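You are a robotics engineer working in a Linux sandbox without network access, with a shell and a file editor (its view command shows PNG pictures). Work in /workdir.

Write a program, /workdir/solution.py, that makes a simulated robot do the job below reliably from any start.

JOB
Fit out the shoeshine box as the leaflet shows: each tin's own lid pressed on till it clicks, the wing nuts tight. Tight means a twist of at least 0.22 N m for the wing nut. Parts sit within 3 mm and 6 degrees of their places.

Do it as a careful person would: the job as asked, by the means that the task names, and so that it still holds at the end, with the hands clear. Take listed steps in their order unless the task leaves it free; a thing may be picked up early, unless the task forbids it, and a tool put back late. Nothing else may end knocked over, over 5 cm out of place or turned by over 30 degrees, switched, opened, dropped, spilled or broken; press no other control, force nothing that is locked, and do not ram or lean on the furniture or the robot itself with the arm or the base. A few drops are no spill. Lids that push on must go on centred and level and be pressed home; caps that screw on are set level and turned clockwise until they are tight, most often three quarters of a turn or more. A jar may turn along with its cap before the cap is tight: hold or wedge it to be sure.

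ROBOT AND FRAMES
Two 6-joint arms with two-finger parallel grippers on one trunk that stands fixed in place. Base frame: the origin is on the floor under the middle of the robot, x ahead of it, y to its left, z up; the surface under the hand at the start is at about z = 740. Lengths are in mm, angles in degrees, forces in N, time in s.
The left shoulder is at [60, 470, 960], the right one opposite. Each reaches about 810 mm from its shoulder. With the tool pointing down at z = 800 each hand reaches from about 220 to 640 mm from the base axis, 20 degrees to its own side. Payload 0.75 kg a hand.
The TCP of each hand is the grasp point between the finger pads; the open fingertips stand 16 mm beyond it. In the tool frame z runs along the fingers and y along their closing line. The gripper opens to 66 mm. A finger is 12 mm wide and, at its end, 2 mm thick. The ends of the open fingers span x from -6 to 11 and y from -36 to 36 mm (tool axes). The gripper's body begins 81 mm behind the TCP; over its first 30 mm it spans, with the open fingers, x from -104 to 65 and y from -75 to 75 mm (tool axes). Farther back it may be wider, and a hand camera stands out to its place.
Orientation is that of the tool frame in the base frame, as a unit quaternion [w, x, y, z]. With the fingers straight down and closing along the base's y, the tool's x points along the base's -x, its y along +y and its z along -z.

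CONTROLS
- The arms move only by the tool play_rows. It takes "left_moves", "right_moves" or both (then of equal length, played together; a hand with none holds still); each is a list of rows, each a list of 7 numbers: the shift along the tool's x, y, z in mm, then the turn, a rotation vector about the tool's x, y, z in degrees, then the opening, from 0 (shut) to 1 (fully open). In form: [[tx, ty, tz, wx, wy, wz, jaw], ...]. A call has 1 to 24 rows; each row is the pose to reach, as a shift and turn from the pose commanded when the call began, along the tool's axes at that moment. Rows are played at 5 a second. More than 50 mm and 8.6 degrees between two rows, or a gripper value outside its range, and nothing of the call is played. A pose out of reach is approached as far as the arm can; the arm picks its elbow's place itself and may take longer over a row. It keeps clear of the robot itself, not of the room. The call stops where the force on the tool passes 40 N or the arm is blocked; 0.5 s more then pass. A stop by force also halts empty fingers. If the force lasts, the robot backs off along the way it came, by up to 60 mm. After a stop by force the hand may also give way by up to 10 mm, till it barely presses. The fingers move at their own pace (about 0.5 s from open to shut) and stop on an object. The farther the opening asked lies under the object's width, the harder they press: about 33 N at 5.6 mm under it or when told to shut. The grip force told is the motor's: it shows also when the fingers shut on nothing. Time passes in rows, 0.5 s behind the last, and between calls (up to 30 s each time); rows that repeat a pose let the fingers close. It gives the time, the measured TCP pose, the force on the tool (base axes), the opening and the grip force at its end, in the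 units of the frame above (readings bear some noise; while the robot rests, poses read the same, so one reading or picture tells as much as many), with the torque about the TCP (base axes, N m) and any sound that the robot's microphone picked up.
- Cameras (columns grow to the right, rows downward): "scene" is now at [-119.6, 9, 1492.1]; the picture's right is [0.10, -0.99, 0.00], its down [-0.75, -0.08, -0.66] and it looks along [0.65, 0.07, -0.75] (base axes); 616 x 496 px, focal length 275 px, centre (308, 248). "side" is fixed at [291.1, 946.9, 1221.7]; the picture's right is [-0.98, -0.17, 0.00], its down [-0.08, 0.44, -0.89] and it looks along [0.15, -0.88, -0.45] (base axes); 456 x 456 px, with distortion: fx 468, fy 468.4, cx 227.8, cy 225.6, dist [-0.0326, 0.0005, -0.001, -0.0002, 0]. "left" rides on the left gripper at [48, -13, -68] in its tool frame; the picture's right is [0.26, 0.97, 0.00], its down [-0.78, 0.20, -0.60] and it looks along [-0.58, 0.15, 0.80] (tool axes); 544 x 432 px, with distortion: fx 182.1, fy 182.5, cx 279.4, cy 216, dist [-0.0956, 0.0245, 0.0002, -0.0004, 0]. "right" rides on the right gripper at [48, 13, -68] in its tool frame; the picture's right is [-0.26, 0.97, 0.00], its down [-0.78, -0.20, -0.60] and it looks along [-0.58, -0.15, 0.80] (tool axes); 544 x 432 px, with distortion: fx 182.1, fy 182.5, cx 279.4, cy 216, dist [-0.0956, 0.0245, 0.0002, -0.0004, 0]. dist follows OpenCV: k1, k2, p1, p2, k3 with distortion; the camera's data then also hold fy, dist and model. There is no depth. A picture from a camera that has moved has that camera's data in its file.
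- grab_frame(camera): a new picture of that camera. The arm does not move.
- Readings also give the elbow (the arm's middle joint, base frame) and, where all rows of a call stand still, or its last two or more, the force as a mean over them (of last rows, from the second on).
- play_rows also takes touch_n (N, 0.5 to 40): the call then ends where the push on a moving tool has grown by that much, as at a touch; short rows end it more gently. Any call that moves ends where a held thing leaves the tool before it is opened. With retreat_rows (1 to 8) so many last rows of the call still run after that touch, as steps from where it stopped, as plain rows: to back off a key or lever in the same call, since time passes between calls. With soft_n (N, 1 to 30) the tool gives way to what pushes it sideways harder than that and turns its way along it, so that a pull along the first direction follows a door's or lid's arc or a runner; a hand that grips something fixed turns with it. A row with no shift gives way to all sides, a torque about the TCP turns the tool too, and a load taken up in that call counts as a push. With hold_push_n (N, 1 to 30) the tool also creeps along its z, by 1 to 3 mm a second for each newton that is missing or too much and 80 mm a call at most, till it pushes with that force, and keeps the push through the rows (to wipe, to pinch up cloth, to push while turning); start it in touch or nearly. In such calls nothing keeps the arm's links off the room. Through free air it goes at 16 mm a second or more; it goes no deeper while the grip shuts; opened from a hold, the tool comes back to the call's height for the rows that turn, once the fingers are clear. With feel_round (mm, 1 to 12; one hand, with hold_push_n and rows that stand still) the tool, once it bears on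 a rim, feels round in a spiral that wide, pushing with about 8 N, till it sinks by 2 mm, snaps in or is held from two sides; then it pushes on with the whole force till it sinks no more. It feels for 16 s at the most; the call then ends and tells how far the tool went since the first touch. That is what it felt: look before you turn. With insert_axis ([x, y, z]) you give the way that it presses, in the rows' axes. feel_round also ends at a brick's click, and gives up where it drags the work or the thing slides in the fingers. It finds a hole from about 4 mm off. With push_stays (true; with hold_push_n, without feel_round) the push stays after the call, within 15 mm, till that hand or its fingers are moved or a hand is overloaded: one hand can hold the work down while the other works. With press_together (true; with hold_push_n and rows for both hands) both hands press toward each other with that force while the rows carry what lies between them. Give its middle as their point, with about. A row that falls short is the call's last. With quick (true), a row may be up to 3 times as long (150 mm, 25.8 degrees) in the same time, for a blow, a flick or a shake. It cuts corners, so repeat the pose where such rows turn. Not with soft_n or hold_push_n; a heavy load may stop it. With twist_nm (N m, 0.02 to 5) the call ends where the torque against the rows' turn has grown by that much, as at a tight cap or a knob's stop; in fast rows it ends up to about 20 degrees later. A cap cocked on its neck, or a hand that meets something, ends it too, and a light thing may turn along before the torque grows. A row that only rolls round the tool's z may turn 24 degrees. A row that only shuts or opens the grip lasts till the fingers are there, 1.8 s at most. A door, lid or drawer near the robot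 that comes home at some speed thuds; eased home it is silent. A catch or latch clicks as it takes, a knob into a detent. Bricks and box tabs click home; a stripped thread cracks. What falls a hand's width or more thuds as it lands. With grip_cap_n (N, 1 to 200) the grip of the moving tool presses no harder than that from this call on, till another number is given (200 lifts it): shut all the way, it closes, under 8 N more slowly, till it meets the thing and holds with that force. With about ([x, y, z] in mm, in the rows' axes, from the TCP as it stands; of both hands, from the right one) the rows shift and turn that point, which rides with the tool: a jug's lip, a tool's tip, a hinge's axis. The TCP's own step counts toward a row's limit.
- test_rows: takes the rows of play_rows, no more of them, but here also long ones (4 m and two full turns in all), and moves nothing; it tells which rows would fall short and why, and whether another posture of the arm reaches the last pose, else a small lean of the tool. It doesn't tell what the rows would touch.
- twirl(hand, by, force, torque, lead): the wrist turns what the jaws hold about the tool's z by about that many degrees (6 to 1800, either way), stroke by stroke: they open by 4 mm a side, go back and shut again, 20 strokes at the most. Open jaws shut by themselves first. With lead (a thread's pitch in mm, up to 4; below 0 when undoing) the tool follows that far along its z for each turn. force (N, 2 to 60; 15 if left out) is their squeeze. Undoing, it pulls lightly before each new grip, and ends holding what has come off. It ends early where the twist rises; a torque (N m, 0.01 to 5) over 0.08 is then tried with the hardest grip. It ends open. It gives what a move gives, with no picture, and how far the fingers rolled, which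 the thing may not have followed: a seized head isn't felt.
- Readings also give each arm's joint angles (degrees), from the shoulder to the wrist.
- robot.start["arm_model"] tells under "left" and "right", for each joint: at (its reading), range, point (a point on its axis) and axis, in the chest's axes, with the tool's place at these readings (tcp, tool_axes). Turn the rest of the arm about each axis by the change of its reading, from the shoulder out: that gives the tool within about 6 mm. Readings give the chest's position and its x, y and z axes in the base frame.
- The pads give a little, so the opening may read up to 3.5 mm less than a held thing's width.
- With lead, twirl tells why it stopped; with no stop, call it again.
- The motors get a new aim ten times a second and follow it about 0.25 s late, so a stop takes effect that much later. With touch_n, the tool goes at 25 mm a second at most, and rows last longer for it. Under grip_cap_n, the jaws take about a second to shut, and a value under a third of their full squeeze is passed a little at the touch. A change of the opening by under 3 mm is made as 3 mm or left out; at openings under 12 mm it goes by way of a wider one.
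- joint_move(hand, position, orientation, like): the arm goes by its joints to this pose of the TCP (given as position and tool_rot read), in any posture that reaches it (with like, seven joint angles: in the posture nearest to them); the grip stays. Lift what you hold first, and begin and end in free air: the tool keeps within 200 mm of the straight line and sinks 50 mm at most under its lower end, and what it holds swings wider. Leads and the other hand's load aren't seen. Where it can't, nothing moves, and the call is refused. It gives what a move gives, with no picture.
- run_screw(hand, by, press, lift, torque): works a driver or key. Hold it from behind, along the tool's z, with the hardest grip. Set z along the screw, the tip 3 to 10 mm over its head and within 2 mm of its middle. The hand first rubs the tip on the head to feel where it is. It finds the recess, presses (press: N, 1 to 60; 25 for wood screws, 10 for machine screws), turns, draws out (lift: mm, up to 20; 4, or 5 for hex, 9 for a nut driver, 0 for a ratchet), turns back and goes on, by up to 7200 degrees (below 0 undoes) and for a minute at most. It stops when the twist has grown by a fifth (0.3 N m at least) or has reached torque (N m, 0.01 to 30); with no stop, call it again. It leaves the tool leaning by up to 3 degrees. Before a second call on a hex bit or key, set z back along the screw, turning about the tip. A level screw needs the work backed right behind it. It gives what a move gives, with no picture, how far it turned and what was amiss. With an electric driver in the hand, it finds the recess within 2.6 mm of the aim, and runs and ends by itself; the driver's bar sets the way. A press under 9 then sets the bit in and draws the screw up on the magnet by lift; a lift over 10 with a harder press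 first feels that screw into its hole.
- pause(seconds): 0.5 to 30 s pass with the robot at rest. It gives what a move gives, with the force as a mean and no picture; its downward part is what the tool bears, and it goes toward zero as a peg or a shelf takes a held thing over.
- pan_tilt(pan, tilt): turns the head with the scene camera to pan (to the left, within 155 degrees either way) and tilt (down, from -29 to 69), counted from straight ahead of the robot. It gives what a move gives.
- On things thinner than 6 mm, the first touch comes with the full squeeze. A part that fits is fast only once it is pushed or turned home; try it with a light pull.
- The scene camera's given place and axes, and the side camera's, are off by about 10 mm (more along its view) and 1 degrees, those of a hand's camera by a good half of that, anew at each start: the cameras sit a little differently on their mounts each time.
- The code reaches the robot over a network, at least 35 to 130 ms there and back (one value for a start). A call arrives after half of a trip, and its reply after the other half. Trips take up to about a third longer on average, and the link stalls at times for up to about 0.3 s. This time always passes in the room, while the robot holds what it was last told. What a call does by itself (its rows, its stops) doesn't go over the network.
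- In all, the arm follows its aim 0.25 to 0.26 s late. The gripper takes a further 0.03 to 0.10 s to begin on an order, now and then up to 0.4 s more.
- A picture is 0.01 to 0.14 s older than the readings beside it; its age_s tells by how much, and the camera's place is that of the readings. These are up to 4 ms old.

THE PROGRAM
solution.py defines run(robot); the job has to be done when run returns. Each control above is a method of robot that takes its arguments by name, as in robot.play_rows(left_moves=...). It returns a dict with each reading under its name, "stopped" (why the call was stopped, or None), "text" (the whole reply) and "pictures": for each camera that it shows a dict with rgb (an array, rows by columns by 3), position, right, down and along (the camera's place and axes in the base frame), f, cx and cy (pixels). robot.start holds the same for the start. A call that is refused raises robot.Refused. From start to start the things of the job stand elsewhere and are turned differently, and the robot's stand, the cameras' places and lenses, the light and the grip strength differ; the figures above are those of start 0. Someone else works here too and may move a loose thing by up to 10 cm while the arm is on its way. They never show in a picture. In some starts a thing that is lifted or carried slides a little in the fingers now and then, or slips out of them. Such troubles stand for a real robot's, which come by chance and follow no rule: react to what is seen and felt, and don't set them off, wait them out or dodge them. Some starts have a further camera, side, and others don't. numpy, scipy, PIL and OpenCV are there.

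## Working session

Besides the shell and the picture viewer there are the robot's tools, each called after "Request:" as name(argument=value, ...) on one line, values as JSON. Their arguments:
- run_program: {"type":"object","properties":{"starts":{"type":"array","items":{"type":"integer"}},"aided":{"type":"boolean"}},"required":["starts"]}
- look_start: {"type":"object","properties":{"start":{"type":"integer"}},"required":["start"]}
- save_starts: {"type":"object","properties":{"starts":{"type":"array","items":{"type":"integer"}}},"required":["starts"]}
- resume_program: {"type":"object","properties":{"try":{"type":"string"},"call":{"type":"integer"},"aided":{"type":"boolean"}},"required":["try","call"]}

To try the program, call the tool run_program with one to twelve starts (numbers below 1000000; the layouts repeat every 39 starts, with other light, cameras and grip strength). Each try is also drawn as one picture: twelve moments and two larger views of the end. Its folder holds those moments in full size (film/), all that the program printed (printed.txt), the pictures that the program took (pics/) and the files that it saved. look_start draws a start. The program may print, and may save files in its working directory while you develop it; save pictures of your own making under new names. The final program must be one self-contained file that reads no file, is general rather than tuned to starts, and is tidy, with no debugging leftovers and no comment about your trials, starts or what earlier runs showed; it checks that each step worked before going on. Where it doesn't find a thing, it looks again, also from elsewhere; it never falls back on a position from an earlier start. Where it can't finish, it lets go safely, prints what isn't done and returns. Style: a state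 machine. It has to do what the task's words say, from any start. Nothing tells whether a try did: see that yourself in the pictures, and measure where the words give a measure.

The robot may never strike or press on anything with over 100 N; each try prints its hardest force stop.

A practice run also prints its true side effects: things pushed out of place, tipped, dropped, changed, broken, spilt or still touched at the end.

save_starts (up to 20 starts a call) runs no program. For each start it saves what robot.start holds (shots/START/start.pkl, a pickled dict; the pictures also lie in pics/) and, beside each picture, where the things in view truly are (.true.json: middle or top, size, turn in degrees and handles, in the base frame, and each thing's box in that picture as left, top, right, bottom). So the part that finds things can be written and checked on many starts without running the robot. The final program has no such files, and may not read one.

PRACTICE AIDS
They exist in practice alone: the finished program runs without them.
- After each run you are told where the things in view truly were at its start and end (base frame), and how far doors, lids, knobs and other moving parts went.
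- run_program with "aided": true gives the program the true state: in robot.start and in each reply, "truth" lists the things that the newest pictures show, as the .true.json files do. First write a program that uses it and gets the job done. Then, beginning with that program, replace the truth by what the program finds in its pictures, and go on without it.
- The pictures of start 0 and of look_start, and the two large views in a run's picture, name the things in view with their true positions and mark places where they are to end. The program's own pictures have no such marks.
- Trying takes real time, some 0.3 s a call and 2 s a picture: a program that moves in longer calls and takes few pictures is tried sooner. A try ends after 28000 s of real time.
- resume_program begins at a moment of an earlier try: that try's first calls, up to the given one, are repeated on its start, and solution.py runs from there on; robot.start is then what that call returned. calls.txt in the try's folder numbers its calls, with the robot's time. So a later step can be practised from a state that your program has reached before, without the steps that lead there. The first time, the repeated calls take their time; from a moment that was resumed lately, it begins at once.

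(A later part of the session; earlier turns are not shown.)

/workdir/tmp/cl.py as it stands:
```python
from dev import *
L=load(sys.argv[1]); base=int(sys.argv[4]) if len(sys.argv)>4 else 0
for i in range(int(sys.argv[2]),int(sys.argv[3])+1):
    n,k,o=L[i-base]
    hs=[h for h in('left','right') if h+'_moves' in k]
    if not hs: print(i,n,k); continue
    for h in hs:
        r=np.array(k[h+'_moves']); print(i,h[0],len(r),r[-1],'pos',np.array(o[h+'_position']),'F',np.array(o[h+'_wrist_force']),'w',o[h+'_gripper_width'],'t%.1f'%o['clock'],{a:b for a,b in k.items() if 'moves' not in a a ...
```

View /workdir/tmp/a.png

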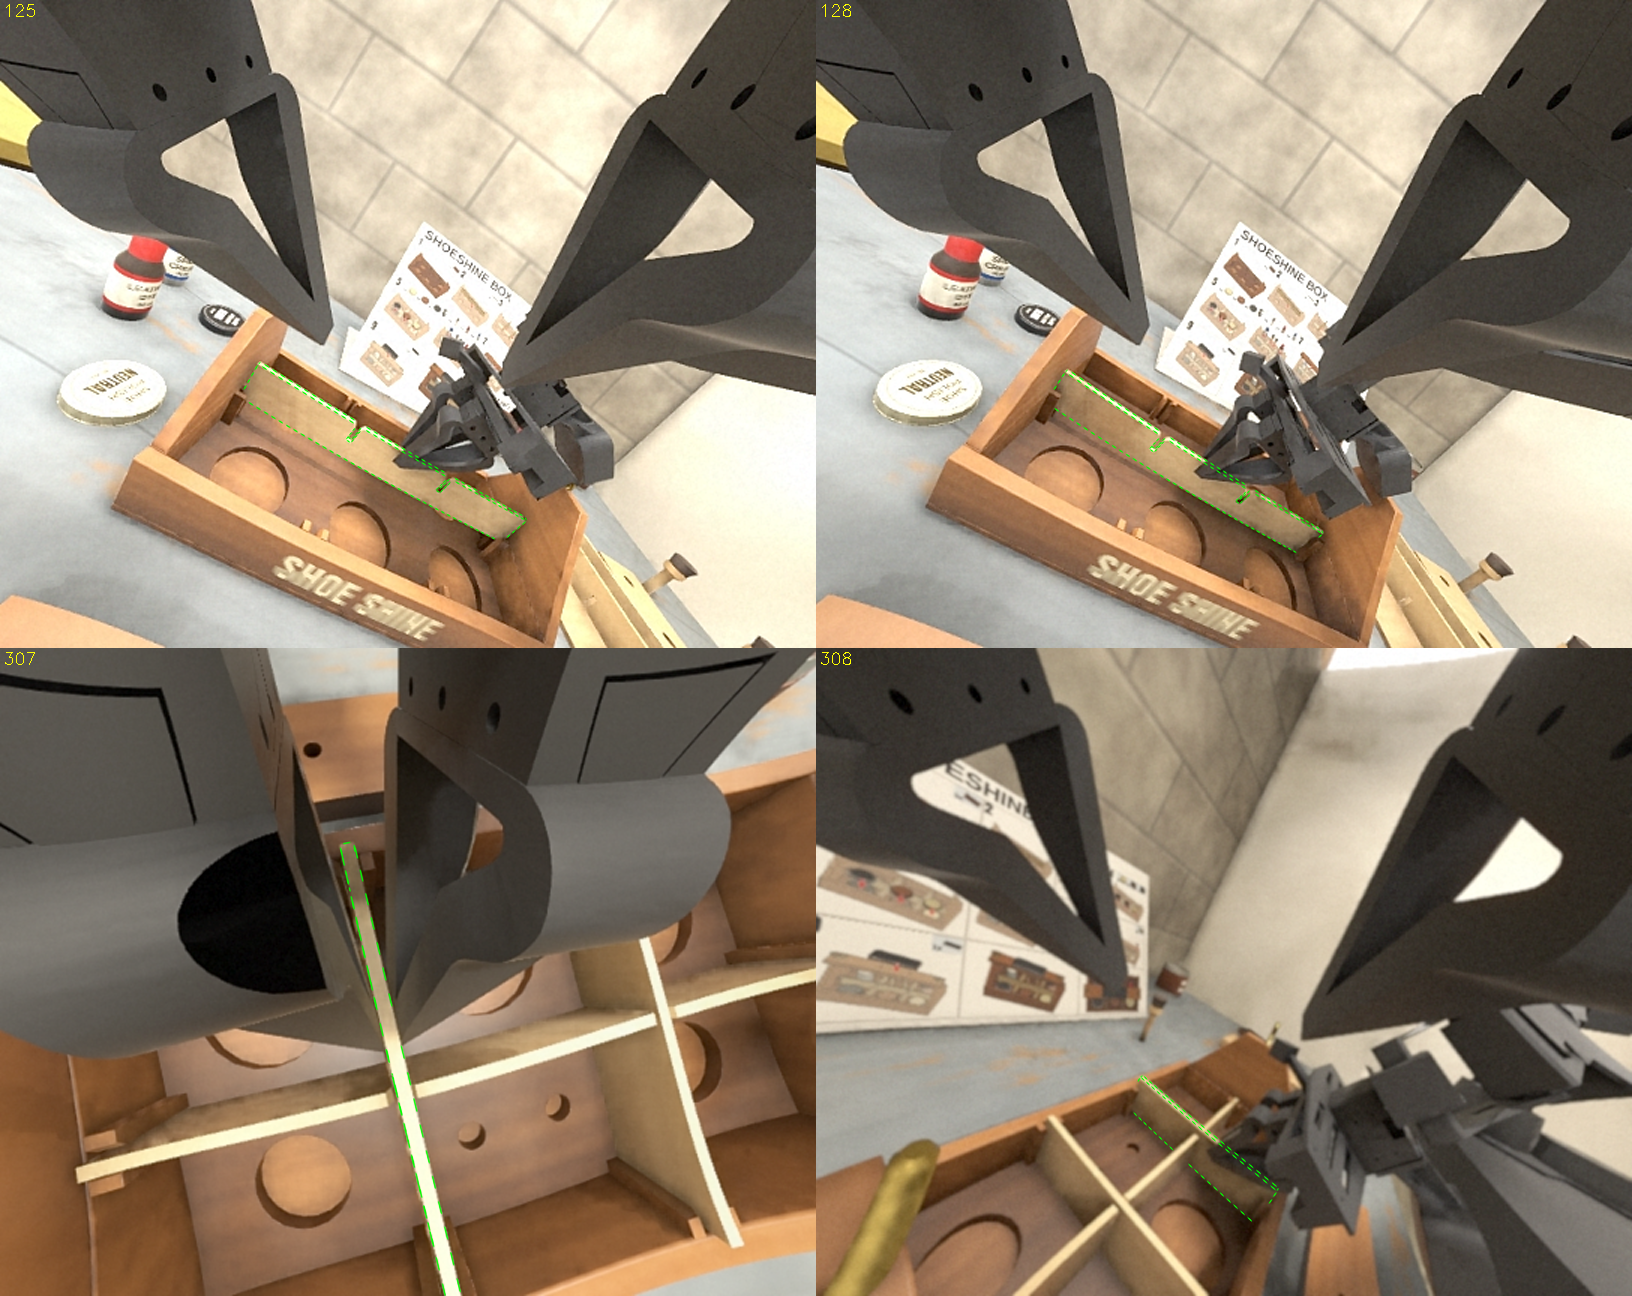

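```bash
cd /workdir && grep -n "PLAN -> APPROACH neutral tin" runs/053_start240/trace.txt; awk '/PLAN -> APPROACH neutral tin/{f=1} f{print; n++} n>14{exit}' runs/053_start240/trace.txt | cut -c1-170; ./py tmp/cl.py 053_start240 308 320; grep -h "verify tin" runs/053*/trace.txt runs/044*/trace.txt | awk '{print $4,$5,$6,$7,$8,$9}' | sort | head -12; grep -h "APPROACH.*\(tin\|lid\) at.*box" runs/053*/trace.txt | awk '{print $9, $(NF)}' | sort | uniq -c; grep -c NUDGE runs/053*/trace.txt
```

```text
125:== [287-287] t499 cpu7 PLAN -> APPROACH neutral tin at (642.7 359.4 740.0) -> box left cost 9.5 lean 20 drop 14
== [287-287] t499 cpu7 PLAN -> APPROACH neutral tin at (642.7 359.4 740.0) -> box left cost 9.5 lean 20 drop 14
[289]   look l tin 0.50/70 d (0.0 0.0 0.0 0.0 0.0 0.0)  w65.9
[289]   refind [('neutral tin', '(644.8 358.4)')]
== [287-289] t511 cpu1 APPROACH -> PICK 
[291]   look l tin 0.59/73 d (-0.1 0.4 -0.0 0.0 0.0 -0.0)  w65.9
[296]   look l tin 0.60/73 d (0.5 -0.0 3.6 -0.3 1.2 0.0)  w53.3
== [289-296] t518 cpu0 PICK -> INSERT 
[300]   look l box 0.74/263 tin 0.58/73 d (0.2 -0.0 0.3 0.2 0.3 -0.0) seat (3.4 4.6 39.8) tilt 0.9 w53.3
[302]   look l box 0.72/206 tin 0.59/73 d (0.3 -0.1 0.1 -0.4 -0.2 0.0) seat (0.0 -2.5 20.5) tilt 0.5 w53.3
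[304]   look l box 0.71/192 tin 0.61/74 d (0.0 -0.1 -0.0 0.1 -0.0 -0.0) seat (-0.8 -2.2 12.1) tilt 0.6 w53.3
== [296-319] t549 cpu2 INSERT -> VERIFY 
[320]   look l box 0.77/293 d (0.2 -0.1 0.0 0.0 -0.0 0.1)  w57.2
[320]   verify tin 0.87 0.92 d (0.8 -0.2 0.0 0.0 -0.0 -0.0)
== [319-320] t549 cpu0 VERIFY -> CHECK (0.9 0.0 0.0) true in box (96.7 -40.3 4.0) tilt 8
== [320-320] t549 cpu0 CHECK -> LOOK_OVER 
308 l 1 [-0.94 -0.85 -0.    0.24 -0.27 -0.11  0.  ] pos [461.8  78.  791.9] F [ 3.3 -2.1 -4. ] w 53.3 t538.9   
309 l 1 [-6.47 -5.67 19.29  1.34 -0.15  0.41  0.  ] pos [461.7  76.3 789.3] F [ 0.6 -1.4  2.3] w 53.3 t539.7   
310 l 1 [ 1.64 -2.56 -0.02  0.73  0.47  0.15  0.  ] pos [460.8  79.3 787.5] F [-0.5  0.2  0.8] w 53.3 t540.5   
311 l 1 [-1.33  3.08 -0.03 -0.88 -0.38 -0.11  0.  ] pos [460.1  79.1 786.8] F [-4.8  4.9  3.6] w 53.3 t541.2   
312 l 1 [ 0.92  1.21 -0.01 -0.35  0.26  0.12  0.  ] pos [460.6  78.6 786.7] F [-6.3  6.6  2.7] w 53.3 t542.0   
313 l 1 [-0.18 -0.12 -0.    0.03 -0.05 -0.02  0.  ] pos [460.6  78.5 786.7] F [-5.9  6.5  2.5] w 53.3 t542.7   
314 l 1 [ 0.07  0.06 -0.   -0.02  0.02  0.01  0.  ] pos [460.7  78.4 786.7] F [-8.   8.8  3.1] w 53.3 t543.5   
315 l 1 [ 0.   -0.03 -0.    0.01  0.   -0.    0.  ] pos [460.5  78.2 785.6] F [-7.8  8.3  2.4] w 53.3 t544.2   
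316 l 1 [ 0.28  0.44 -0.   -0.13  0.08  0.04  0.  ] pos [462.1  77.4 785.5] F [ 1.4 -1.7  1.1] w 53.3 t545.0   
317 l 1 [0. 0. 0. 0. 0. 0. 0.] pos [462.1  77.5 785.4] F [ 0.5 -1.2  2.1] w 53.3 t545.7   
318 l 1 [0.   0.   0.   0.   0.   0.   0.87] pos [463.   77.3 785.4] F [ 2.7 -3.5  1.1] w 57.2 t546.9   
319 l 6 [ 18.79   5.84 -59.25  -2.17   0.06  -0.64   0.87] pos [462.4  78.1 830.7] F [ 0.7 -1.3 -5. ] w 57.2 t548.6   
320 grab_frame {'camera': 'left'}
0.87 0.91 d (0.9 -0.5 0.0
0.87 0.92 d (0.8 -0.2 0.0
0.87 1.10 d (1.3 0.8 -0.4
0.88 0.91 d (0.4 -0.4 -0.1
0.88 0.92 d (-0.6 0.6 -0.1
0.90 0.92 d (0.8 0.1 -0.1
0.91 0.91 d (1.2 -0.2 -0.1
0.91 0.97 d (-0.0 -0.3 -0.3
0.92 0.92 d (1.2 -0.8 -0.0
0.93 1.11 d (-0.9 0.2 -0.4
0.94 0.96 d (0.3 0.8 0.0
0.94 1.01 d (0.7 -0.4 -0.3
      2 lid 10
      3 lid 12
      1 lid 14
      1 lid 16
      3 lid 18
     28 lid 8
     10 tin 0
      7 tin 10
      1 tin 12
      3 tin 14
      1 tin 16
      1 tin 2
     14 tin 8
runs/053_start234/trace.txt:0
runs/053_start235/trace.txt:0
runs/053_start236/trace.txt:0
runs/053_start237/trace.txt:0
runs/053_start238/trace.txt:0
runs/053_start239/trace.txt:0
runs/053_start240/trace.txt:8
runs/053_start241/trace.txt:0
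runs/053_start242/trace.txt:0
runs/053_start243/trace.txt:0
runs/053_start244/trace.txt:0
runs/053_start245/trace.txt:0
```

```bash
cd /workdir && wc -l src/*.py
```

```text
   165 src/a_geo.py
   313 src/b_vision.py
    93 src/c_filter.py
   255 src/d_shapes.py
   228 src/d_skins.py
   426 src/e_cell.py
   342 src/f_plan.py
   250 src/g_find.py
   264 src/h_layout.py
   516 src/i_hands.py
   371 src/j_job.py
    78 src/z_dev.py
  3301 total
```

```bash
cd /workdir && cat src/e_cell.py
```

```text
# ---------------------------------------------------------------- the arms, the things and looking at them

FULL_OPENING = 66.0
PINCH = vec(2.4, 0, 14)
FLAT = 0.02
EDGE_ON, LEANING = (2, 0, 4, 0, 3, 0), (10, 1.5, FLAT, 7, FLAT, 1.5)
USUAL_SCORE = {"table": 0.84, "box": 0.8, "bar": 0.9, "rest": 0.85, "pad": 0.8, "long": 0.82, "short": 0.82,
               "rack": 0.64, "tin": 0.68, "lid": 0.76, "bottle": 0.82, "dauber": 0.78, "nut": 0.7}


class Thing:
    """A thing's pose: on the table, in a hand or in the box, whichever is its parent."""

    def __init__(self, cell, name, kind, colour=None):
        self.filter, self.name, self.kind, self.colour = cell.filter, name, kind, colour
        self.shape, self.parent, self.local, self.last, self.seated = SHAPES[kind], None, None, None, False
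        self.part = self.filter.enrol(self, np.zeros(6))

    def correct(self, change):
        if self.local is not None:
            self.local = self.local @ step(change)

    def put(self, parent, local, *deviations):
        self.parent, self.local = parent, local
        self.filter.fade(self.part, 0.0)
        self.loosen(*deviations)

    def loosen(self, *deviations):
        self.filter.cov[self.part, self.part] += self.spread(*deviations)

    def spread(self, *deviations):
        """The covariance of a motion about the pinch that holds it, along the table if it has fallen, else in its own axes."""
        axes = np.eye(4)
        if isinstance(self.parent, Arm):
            axes = inv(self.local) @ pose(PINCH)
        elif self.fallen:
            axes = pose(self.shape.middle, self.T[:3, :3].T)
        return adjoint(axes) @ variances(*deviations) @ adjoint(axes).T

    def hand_to(self, parent, *deviations):
        """Let the thing, as it lies, go along with another parent from now on."""
        self.put(parent, inv(parent.T) @ self.T if parent else self.T, *deviations)

    def lose(self):
        """Give up its pose, and keep in mind where it was last."""
        self.last, self.parent, self.local, self.seated = self.T, None, None, False

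    @contextlib.contextmanager
    def imagined(self, parent, local):
        """Let the thing be elsewhere for the sake of a plan."""
        real = self.parent, self.local
        self.parent, self.local = parent, local
        try:
            yield
        finally:
            self.parent, self.local = real

    @property
    def known(self):
        return self.local is not None and (self.parent is None or self.parent.known)

    @property
    def lost(self):
        return self.local is None and self.last is not None

    @property
    def fallen(self):
        return not self.parent and tilt_of(self.local) > 40

    @property
    def doubts(self):
        """How far it may have moved since it was last seen: as a rule, and after a knock or a slip."""
        if isinstance(self.parent, Arm):
            return [(0.5, 0.2, 0.5, 0.3, 1.0, 0.3), (3, 0.5, 4, 1, 7, 1)]
        if self.parent:
            return [(0.2, 0.2, 0.2, 0.1, 0.1, 0.1)]
        if self.kind == "pad":
            return [(0.3, 0.3, 0.5, 1, 0.5, 0.3), (5, 5, 3, 8, 3, 4)]
        if self.kind in DIVIDERS and not self.fallen:
            return [(0.3, 0.3, 0, 0.3, 0, 0.1), (6, 6, 0, 0, 0, 3)]
        yaw = 0 if self.kind in ROUND_KINDS and not self.fallen else min(15, 400 / self.shape.radius)
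        return [(0.3, 0.3, 0, 0, 0, min(yaw, 0.1)), (6, 6, 0, 0, 0, yaw)] + [(22, 22, 0, 0, 0, 6)] * (self.kind == "box")

    @property
    def T(self):
        return self.parent.T @ self.local if self.parent else self.local

    @property
    def middle(self):
        return at(self.T, self.shape.middle)

    def summit(self, offset=(0, 0, 0)):
        """The point of its top that lies over its middle, or beside that by offset."""
        eye, back = self.middle + offset + 200 * EZ, inv(self.T)
        return eye - EZ * min(200.0, self.shape.depths(at(back, eye), -back[None, :3, 2], 0.0)[0])

    def frame(self):
        return (self.parent.frame() if self.parent else self.filter.origin()).then(self.local, self.part)


class Mount:
    """Where a camera truly sits in the frame that carries it."""

    def __init__(self, cell, local, *deviations):
        self.filter, self.nominal, self.deviations = cell.filter, local, deviations
        self.local, self.part = local, cell.filter.enrol(self, *deviations)

    def correct(self, change):
        self.local = self.local @ step(change)

    def forget(self):
        self.local = self.nominal
        self.filter.fade(self.part, 0.0)
        self.filter.loosen(self.part, *self.deviations)


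class Arm:
    """One arm: the errors of its readings, the slack of its joints, and its moves."""

    OFFSETS = vec(0.8, 0.6, 0.7, 2.2, 1.9, 2.8)
    DRIFT = vec(0.05, 0.08, 0.08, 0.15, 0.15, 0.15)
    JITTER = vec(0.08, 0.09, 0.12, 0.2, 0.15, 0.2)
    STIFFNESS = vec(80, 270, 227, 40, 110, 9)
    known = True

    def __init__(self, cell, hand):
        self.cell, self.hand, self.filter = cell, hand, cell.filter
        start = cell.robot.start
        self.take_readings(start)
        self.opening, self.grasp = FULL_OPENING, None
        self.slack, self.doubt = self.dead_band(self.q)[0], np.ones(6)
        self.offsets, self.drift = np.zeros(6), np.zeros(6)
        self.part = self.filter.enrol(self, self.OFFSETS, self.DRIFT)
        self.base = Mount(cell, pose(SHOULDER[hand]), (6, 3, 2, 0.3, 0.3, 0.01))
        self.camera_read, self.pictures = inv(self.read) @ View(start["pictures"][hand]).read, 1
        self.camera = Mount(cell, self.camera_read, (3.5, 3.5, 5.5, 0.4, 0.4, 0.4))

    def forget(self):
        self.offsets, self.drift = np.zeros(6), np.zeros(6)
        self.filter.fade(self.part, 0.0)
        self.filter.loosen(self.part, self.OFFSETS, self.DRIFT)
        self.base.forget()
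        self.camera.forget()

    def take_readings(self, reply):
        w, x, y, z = reply[self.hand + "_tool_rot"]
        self.locate(pose(reply[self.hand + "_position"], Rotation.from_quat([x, y, z, w]).as_matrix()))
        self.width = reply[self.hand + "_gripper_width"]
        self.force = vec(*reply[self.hand + "_wrist_force"])
        self.twist = float(self.read[:3, 2] @ reply[self.hand + "_wrist_torque"])

    def take_camera_place(self, place):
        """A picture tells the camera's place, and with it the tool's, once more."""
        self.pictures += 1
        self.camera_read = blend(self.camera_read, inv(self.read) @ place, 1 / self.pictures)
        before = self.q
        self.locate(blend(self.read, place @ inv(self.camera_read), 0.5))
        self.slack += before - self.q

    def locate(self, read):
        self.read, self.q = read, joints_for(self.hand, read)

    def correct(self, change):
        self.offsets, self.drift = self.offsets + change[:6], self.drift + change[6:]

    def tool_at(self, q):
        """The tool's true pose when the joints read q."""
        return self.base.local @ pose(-SHOULDER[self.hand]) @ forward(self.hand, q + self.offsets + self.drift)

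    @property
    def T(self):
        return self.tool_at(self.q)

    @property
    def held(self):
        return next((thing for thing in self.cell.things if thing.known and thing.parent is self), None)

    def frame(self, q=None):
        q = (self.q if q is None else q) + self.offsets + self.drift
        tool, slopes = forward(self.hand, q), jacobian(self.hand, q)
        frame = self.filter.origin().then(self.base.local, self.base.part).then(pose(-SHOULDER[self.hand]) @ tool)
        frame.slope[:, self.part] += np.tile(np.vstack([tool[:3, :3].T @ slopes[:3], tool[:3, :3].T @ slopes[3:]]), 2)
        return frame

    def camera_frame(self, q):
        return self.frame(q).then(self.camera.local, self.camera.part)

    def joints(self, T):
        """The readings at which the tool truly has the pose T; None where the arm can't get there."""
        q = joints_for(self.hand, pose(SHOULDER[self.hand]) @ inv(self.base.local) @ T)
        if q is None:
            return None
        q = q - self.offsets - self.drift
        return q if (q > JOINT_LOW).all() and (q < JOINT_HIGH).all() else None

    def bodies(self, q=None, opening=None):
        """The shapes of fingers, hand, forearm and upper arm with their poses."""
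        q = self.q if q is None else q
        tool, points = self.tool_at(q), arm_chain(self.hand, q + self.offsets)[1]
        opening = self.width if opening is None else opening
        return [(fingers_shape(round(max(opening, 0))), tool), (HAND_SHAPE, tool),
                (FOREARM_SHAPE, pointing(points[2], points[3])), (UPPER_ARM_SHAPE, pointing(points[1], points[2]))]

    def dead_band(self, q):
        """How far each joint's aim lies beyond it at rest: the middle of that range and half its width."""
        tool = forward(self.hand, q)
        reach = norm((at(tool, (0, 0, -100)) - SHOULDER[self.hand])[:2]) / 100
        return vec(0, -0.2 * reach, -0.3, 0, -0.08, 0), vec(0.13, 0.16 * reach, 0.35, 0.12, 0.17, 0.12)

    def rows(self, path, opening):
        """Rows that take the joints along path: each joint is led by its slack, the way it has to go."""
        aim, (middle, half) = self.q + self.slack, self.dead_band(self.q)
        begin = inv(forward(self.hand, aim))
        here, slack, heading, rows = self.q.copy(), self.slack.copy(), np.zeros(6), []
        if (abs(slack - middle) > half + 2.5 * self.JITTER).any():
            slack = np.clip(slack, middle - half, middle + half)
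        for q, jaw in zip(path, np.broadcast_to(opening, len(path))):
            moving = np.abs(q - here) > 0.025
            middle, half = self.dead_band(q)
            heading[moving] = np.sign(q - here)[moving]
            slack[moving], here[moving] = (middle + heading * half)[moving], q[moving]
            stride = unstep(inv(forward(self.hand, aim)) @ forward(self.hand, here + slack))
            aim = aim + (here + slack - aim) / max(1.0, norm(stride[:3]) / 48, norm(stride[3:]) / 8.2)
            rows.append(np.r_[unstep(begin @ forward(self.hand, aim)), jaw / FULL_OPENING].tolist())
        return rows, aim, heading

    def arrived(self, reply, aim=None, heading=None, free=False):
        """Take in the readings after a move. One through free air shows where the joints' aim really lies."""
        before = self.q
        self.take_readings(reply)
        went, (middle, half) = self.q - before, self.dead_band(self.q)
        if aim is None:
            self.slack, self.doubt = middle, np.ones(6)
        else:
            self.slack, self.doubt = aim - self.q, self.doubt + (0.02 * norm(went)) ** 2 + 0.0005
        if free:
            moved = (went * heading > 0.06) | (np.abs(went) > 1.5)
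            likely = np.where(moved, middle + heading * half, np.clip(self.slack, middle - half, middle + half))
            gain = self.doubt / (self.doubt + self.JITTER ** 2)
            self.slack += gain * (likely - self.slack)
            self.doubt *= 1 - gain * moved
        keep = math.exp(-norm(went) / 40 - 0.01)
        drift = slice(self.part.start + 6, self.part.stop)
        self.drift *= keep
        self.filter.fade(drift, keep)
        self.filter.loosen(drift, self.DRIFT * math.sqrt(1 - keep ** 2))

    def follow(self, path, opening=None, free=True, **options):
        return self.cell.play({self: (path, self.opening if opening is None else opening)}, free, **options)

    def line(self, T, pace=20.0, start=None):
        """Joint readings along the straight way to T, about pace mm apart; None where it leaves the reach."""
        start = self.T if start is None else start
        way, twist = T[:3, 3] - start[:3, 3], rotvec(start[:3, :3].T @ T[:3, :3])
        count = max(1, math.ceil(norm(way) / pace), math.ceil(norm(twist) / min(5.5, pace)))
        path = [self.joints(pose(start[:3, 3] + way * share, start[:3, :3] @ turn(twist * share)))
                for share in np.arange(1, count + 1) / count]
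        return None if any(q is None for q in path) else path

    def go(self, T, pace=20.0, opening=None, free=True, **options):
        path = self.line(T, pace)
        if path is None:
            raise Trouble(f"the {self.hand} arm can't reach there")
        return self.follow(path, opening, free, **options)

    def settle(self, T, within=0.4):
        """Move to T and correct what the soft joints leave over."""
        for _ in range(5):
            off = self.T[:3, 3] - T[:3, 3]
            if norm(off[:2]) < within and abs(off[2]) < 1 + within and norm(rotvec(inv(T) @ self.T)) < 0.7 * within:
                return
            self.go(T, 4)
            if self.T[2, 3] - T[2, 3] > 5 and self.force[2] > 15:
                raise Trouble(f"the {self.hand} hand bears on something")

    def poise(self, T, point):
        """Hold a point of the tool plumb over its place at the pose T. The wrist, which has little slack, does the last bit."""
        wrist = np.eye(6)[3:5]
        for within in np.linspace(0.4, 1.2, 16):
            here = at(self.T, point)
            off = at(T, point) - here
            if norm(off[:2]) > 3 or not -3.5 < off[2] < 2.5:
                self.go(T, 4)
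            elif norm(off[:2]) > within:
                slopes = np.column_stack([(at(self.tool_at(self.q + joint), point) - here)[:2] for joint in wrist])
                self.follow([self.q + np.clip(np.linalg.solve(slopes, off[:2]), -1.5, 1.5) @ wrist])
            else:
                return

    def roll(self, angle, pace, axis=EZ, **options):
        """Turn the tool about an axis of its own; clockwise, seen along the fingers, counts up."""
        shares = np.linspace(0, 1, 1 + math.ceil(abs(angle) / pace))[1:]
        rows = [[0, 0, 0, *(axis * angle * share).tolist(), self.opening / FULL_OPENING] for share in shares]
        aim = self.q + self.slack + vec(0, 0, 0, 0, 0, SIDE[self.hand] * angle)
        reply = self.cell.robot.play_rows(**{self.hand + "_moves": rows}, **options)
        self.arrived(reply, None if reply["stopped"] or "about" in options else aim)
        return reply

    def bearing(self, q, force):
        """The joints' aim at which the tool, held back at the readings q, presses with this force."""
        return q + np.degrees(jacobian(self.hand, q)[:3].T @ force * 0.18 / math.pi / self.STIFFNESS)

    def grip(self, *openings):
        """Stand still, without pushing, while the fingers go to these openings in turn."""
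        return self.follow([self.q] * len(openings), openings, False)


def pointing(start, end):
    z = unit(end - start)
    x = unit(np.cross(z, EY + 0.01 * EX))
    return pose(start, np.column_stack([x, np.cross(z, x), z]))


class Trouble(Exception):
    """A step did not go as planned."""


class Cell:
    """The robot and everything that is known about the things before it."""

    def __init__(self, robot):
        self.robot, self.filter = robot, Filter()
        self.arms = {hand: Arm(self, hand) for hand in SIDE}
        self.head = Mount(self, np.eye(4), (7, 7, 15, 0.9, 0.9, 0.9))
        self.things, self.sounds = [], []

    def add(self, name, kind, colour=None):
        self.things.append(Thing(self, name, kind, colour))
        return self.things[-1]

    def forget(self):
        """Give up all that was learnt about the cameras, the arms and the things."""
        self.head.forget()
        for arm in self.arms.values():
            arm.forget()
        for thing in self.things:
            thing.local = None

    def first(self, kind):
        return next(thing for thing in self.things if thing.kind == kind)

    def other(self, arm):
        return next(other for other in self.arms.values() if other is not arm)

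    def play(self, moves, free=True, **options):
        """Play equally long paths on one or both arms; moves maps an arm to its path and opening."""
        length = len(next(iter(moves.values()))[0])
        for first in range(0, length, 24):
            plans = {arm: arm.rows(path[first:first + 24], opening) for arm, (path, opening) in moves.items()}
            reply = self.robot.play_rows(**{arm.hand + "_moves": plan[0] for arm, plan in plans.items()}, **options)
            self.sounds += [reply["heard"]] if reply.get("heard") else []
            for arm, (_, aim, heading) in plans.items():
                arm.opening = float(np.ravel(moves[arm][1])[-1])
                if reply["stopped"] or "hold_push_n" in options:
                    arm.arrived(reply)
                else:
                    arm.arrived(reply, aim, heading, free)
            if reply["stopped"]:
                break
        if free and reply["stopped"] and not options:
            raise Trouble(f"a move was cut short: {reply['stopped']}")
        return reply

    def picture(self, arm=None):
        """A new picture from a hand's camera or the head's, with a function that gives the camera's frame."""
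        name = arm.hand if arm else "scene"
        view = View(self.robot.grab_frame(camera=name)["pictures"][name])
        view.arm = arm
        if arm:
            arm.take_camera_place(view.read)
            view.frame = functools.partial(arm.camera_frame, arm.q)
        else:
            view.frame = lambda: self.filter.origin().then(view.read).then(self.head.local, self.head.part)
        view.postures = {other: (other.q, other.width) for other in self.arms.values()}
        return view

    def screens(self, view, but=()):
        """All that may hide something in a view, in the camera's frame."""
        back, found = inv(view.frame().T), []
        for arm, posture in view.postures.items():
            bodies = [(shape, back @ T, 0.7 if arm is view.arm else 6.0) for shape, T in arm.bodies(*posture)]
            found += bodies[:1] if arm is view.arm else bodies
        found.append((TRUNK_SHAPE, back, 3.0))
        found += [(DECK_SHAPE, back @ t.T, 0.3) for t in self.things if t.kind == "box" and t.known and t not in but]
        return found + [(t.shape, back @ t.T, 0.3) for t in self.things if t.known and t not in but]

    def measure(self, view, thing, take=True, doubts=(np.zeros(6),)):
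        """Fit a thing in a view, allowing that it moved by one of the doubts, and take the fit in if it is good.

        Gives the fit, or None if too little of the thing shows.
        """
        frame, usual = thing.frame().seen_from(view.frame()), USUAL_SCORE.get(thing.kind, 0.75)
        best, screens = None, self.screens(view, [thing])
        for doubt in doubts:
            fit = fit_shape(view, thing.shape, frame.T, self.filter.spread(frame) + thing.spread(doubt), screens, usual)
            if fit and fit.amount >= 5 and (best is None or fit.score > best.score + 0.07):
                best, fit.doubt, fit.good = fit, doubt, fit.score > 0.78 * usual
            if best and best.score > 0.95 * usual:
                break
        if take and best and best.good:
            self.take_in(view, thing, best)
        return best

    def take_in(self, view, thing, fit):
        floor = variances([0.08 + norm(at(fit.T, thing.shape.middle)) / 1500] * 3, [0.06] * 3)
        if thing.kind in DIVIDERS and view.arm and thing.parent is view.arm:
            floor += variances(EDGE_ON)
        thing.loosen(fit.doubt)
        self.filter.observe(lambda: thing.frame().seen_from(view.frame()), fit, floor)

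    def measure_fingers(self, view):
        """Find the camera's place on its mount from the fingers in its picture."""
        def predict():
            return view.arm.frame().seen_from(view.frame())
        frame = predict()
        fit = fit_shape(view, finger_edges(view.arm.width), frame.T, self.filter.spread(frame), good=0.78)
        if fit and fit.score > 0.66:
            self.filter.observe(predict, fit, variances([0.35] * 3, [0.15] * 3))
        return fit

    def look(self, arm, *things):
        """Follow some things up in a new picture. Gives the view and those of the things that show well."""
        view = self.picture(arm)
        return view, [t for t in things if (fit := self.measure(view, t, doubts=t.doubts)) and fit.good]
```

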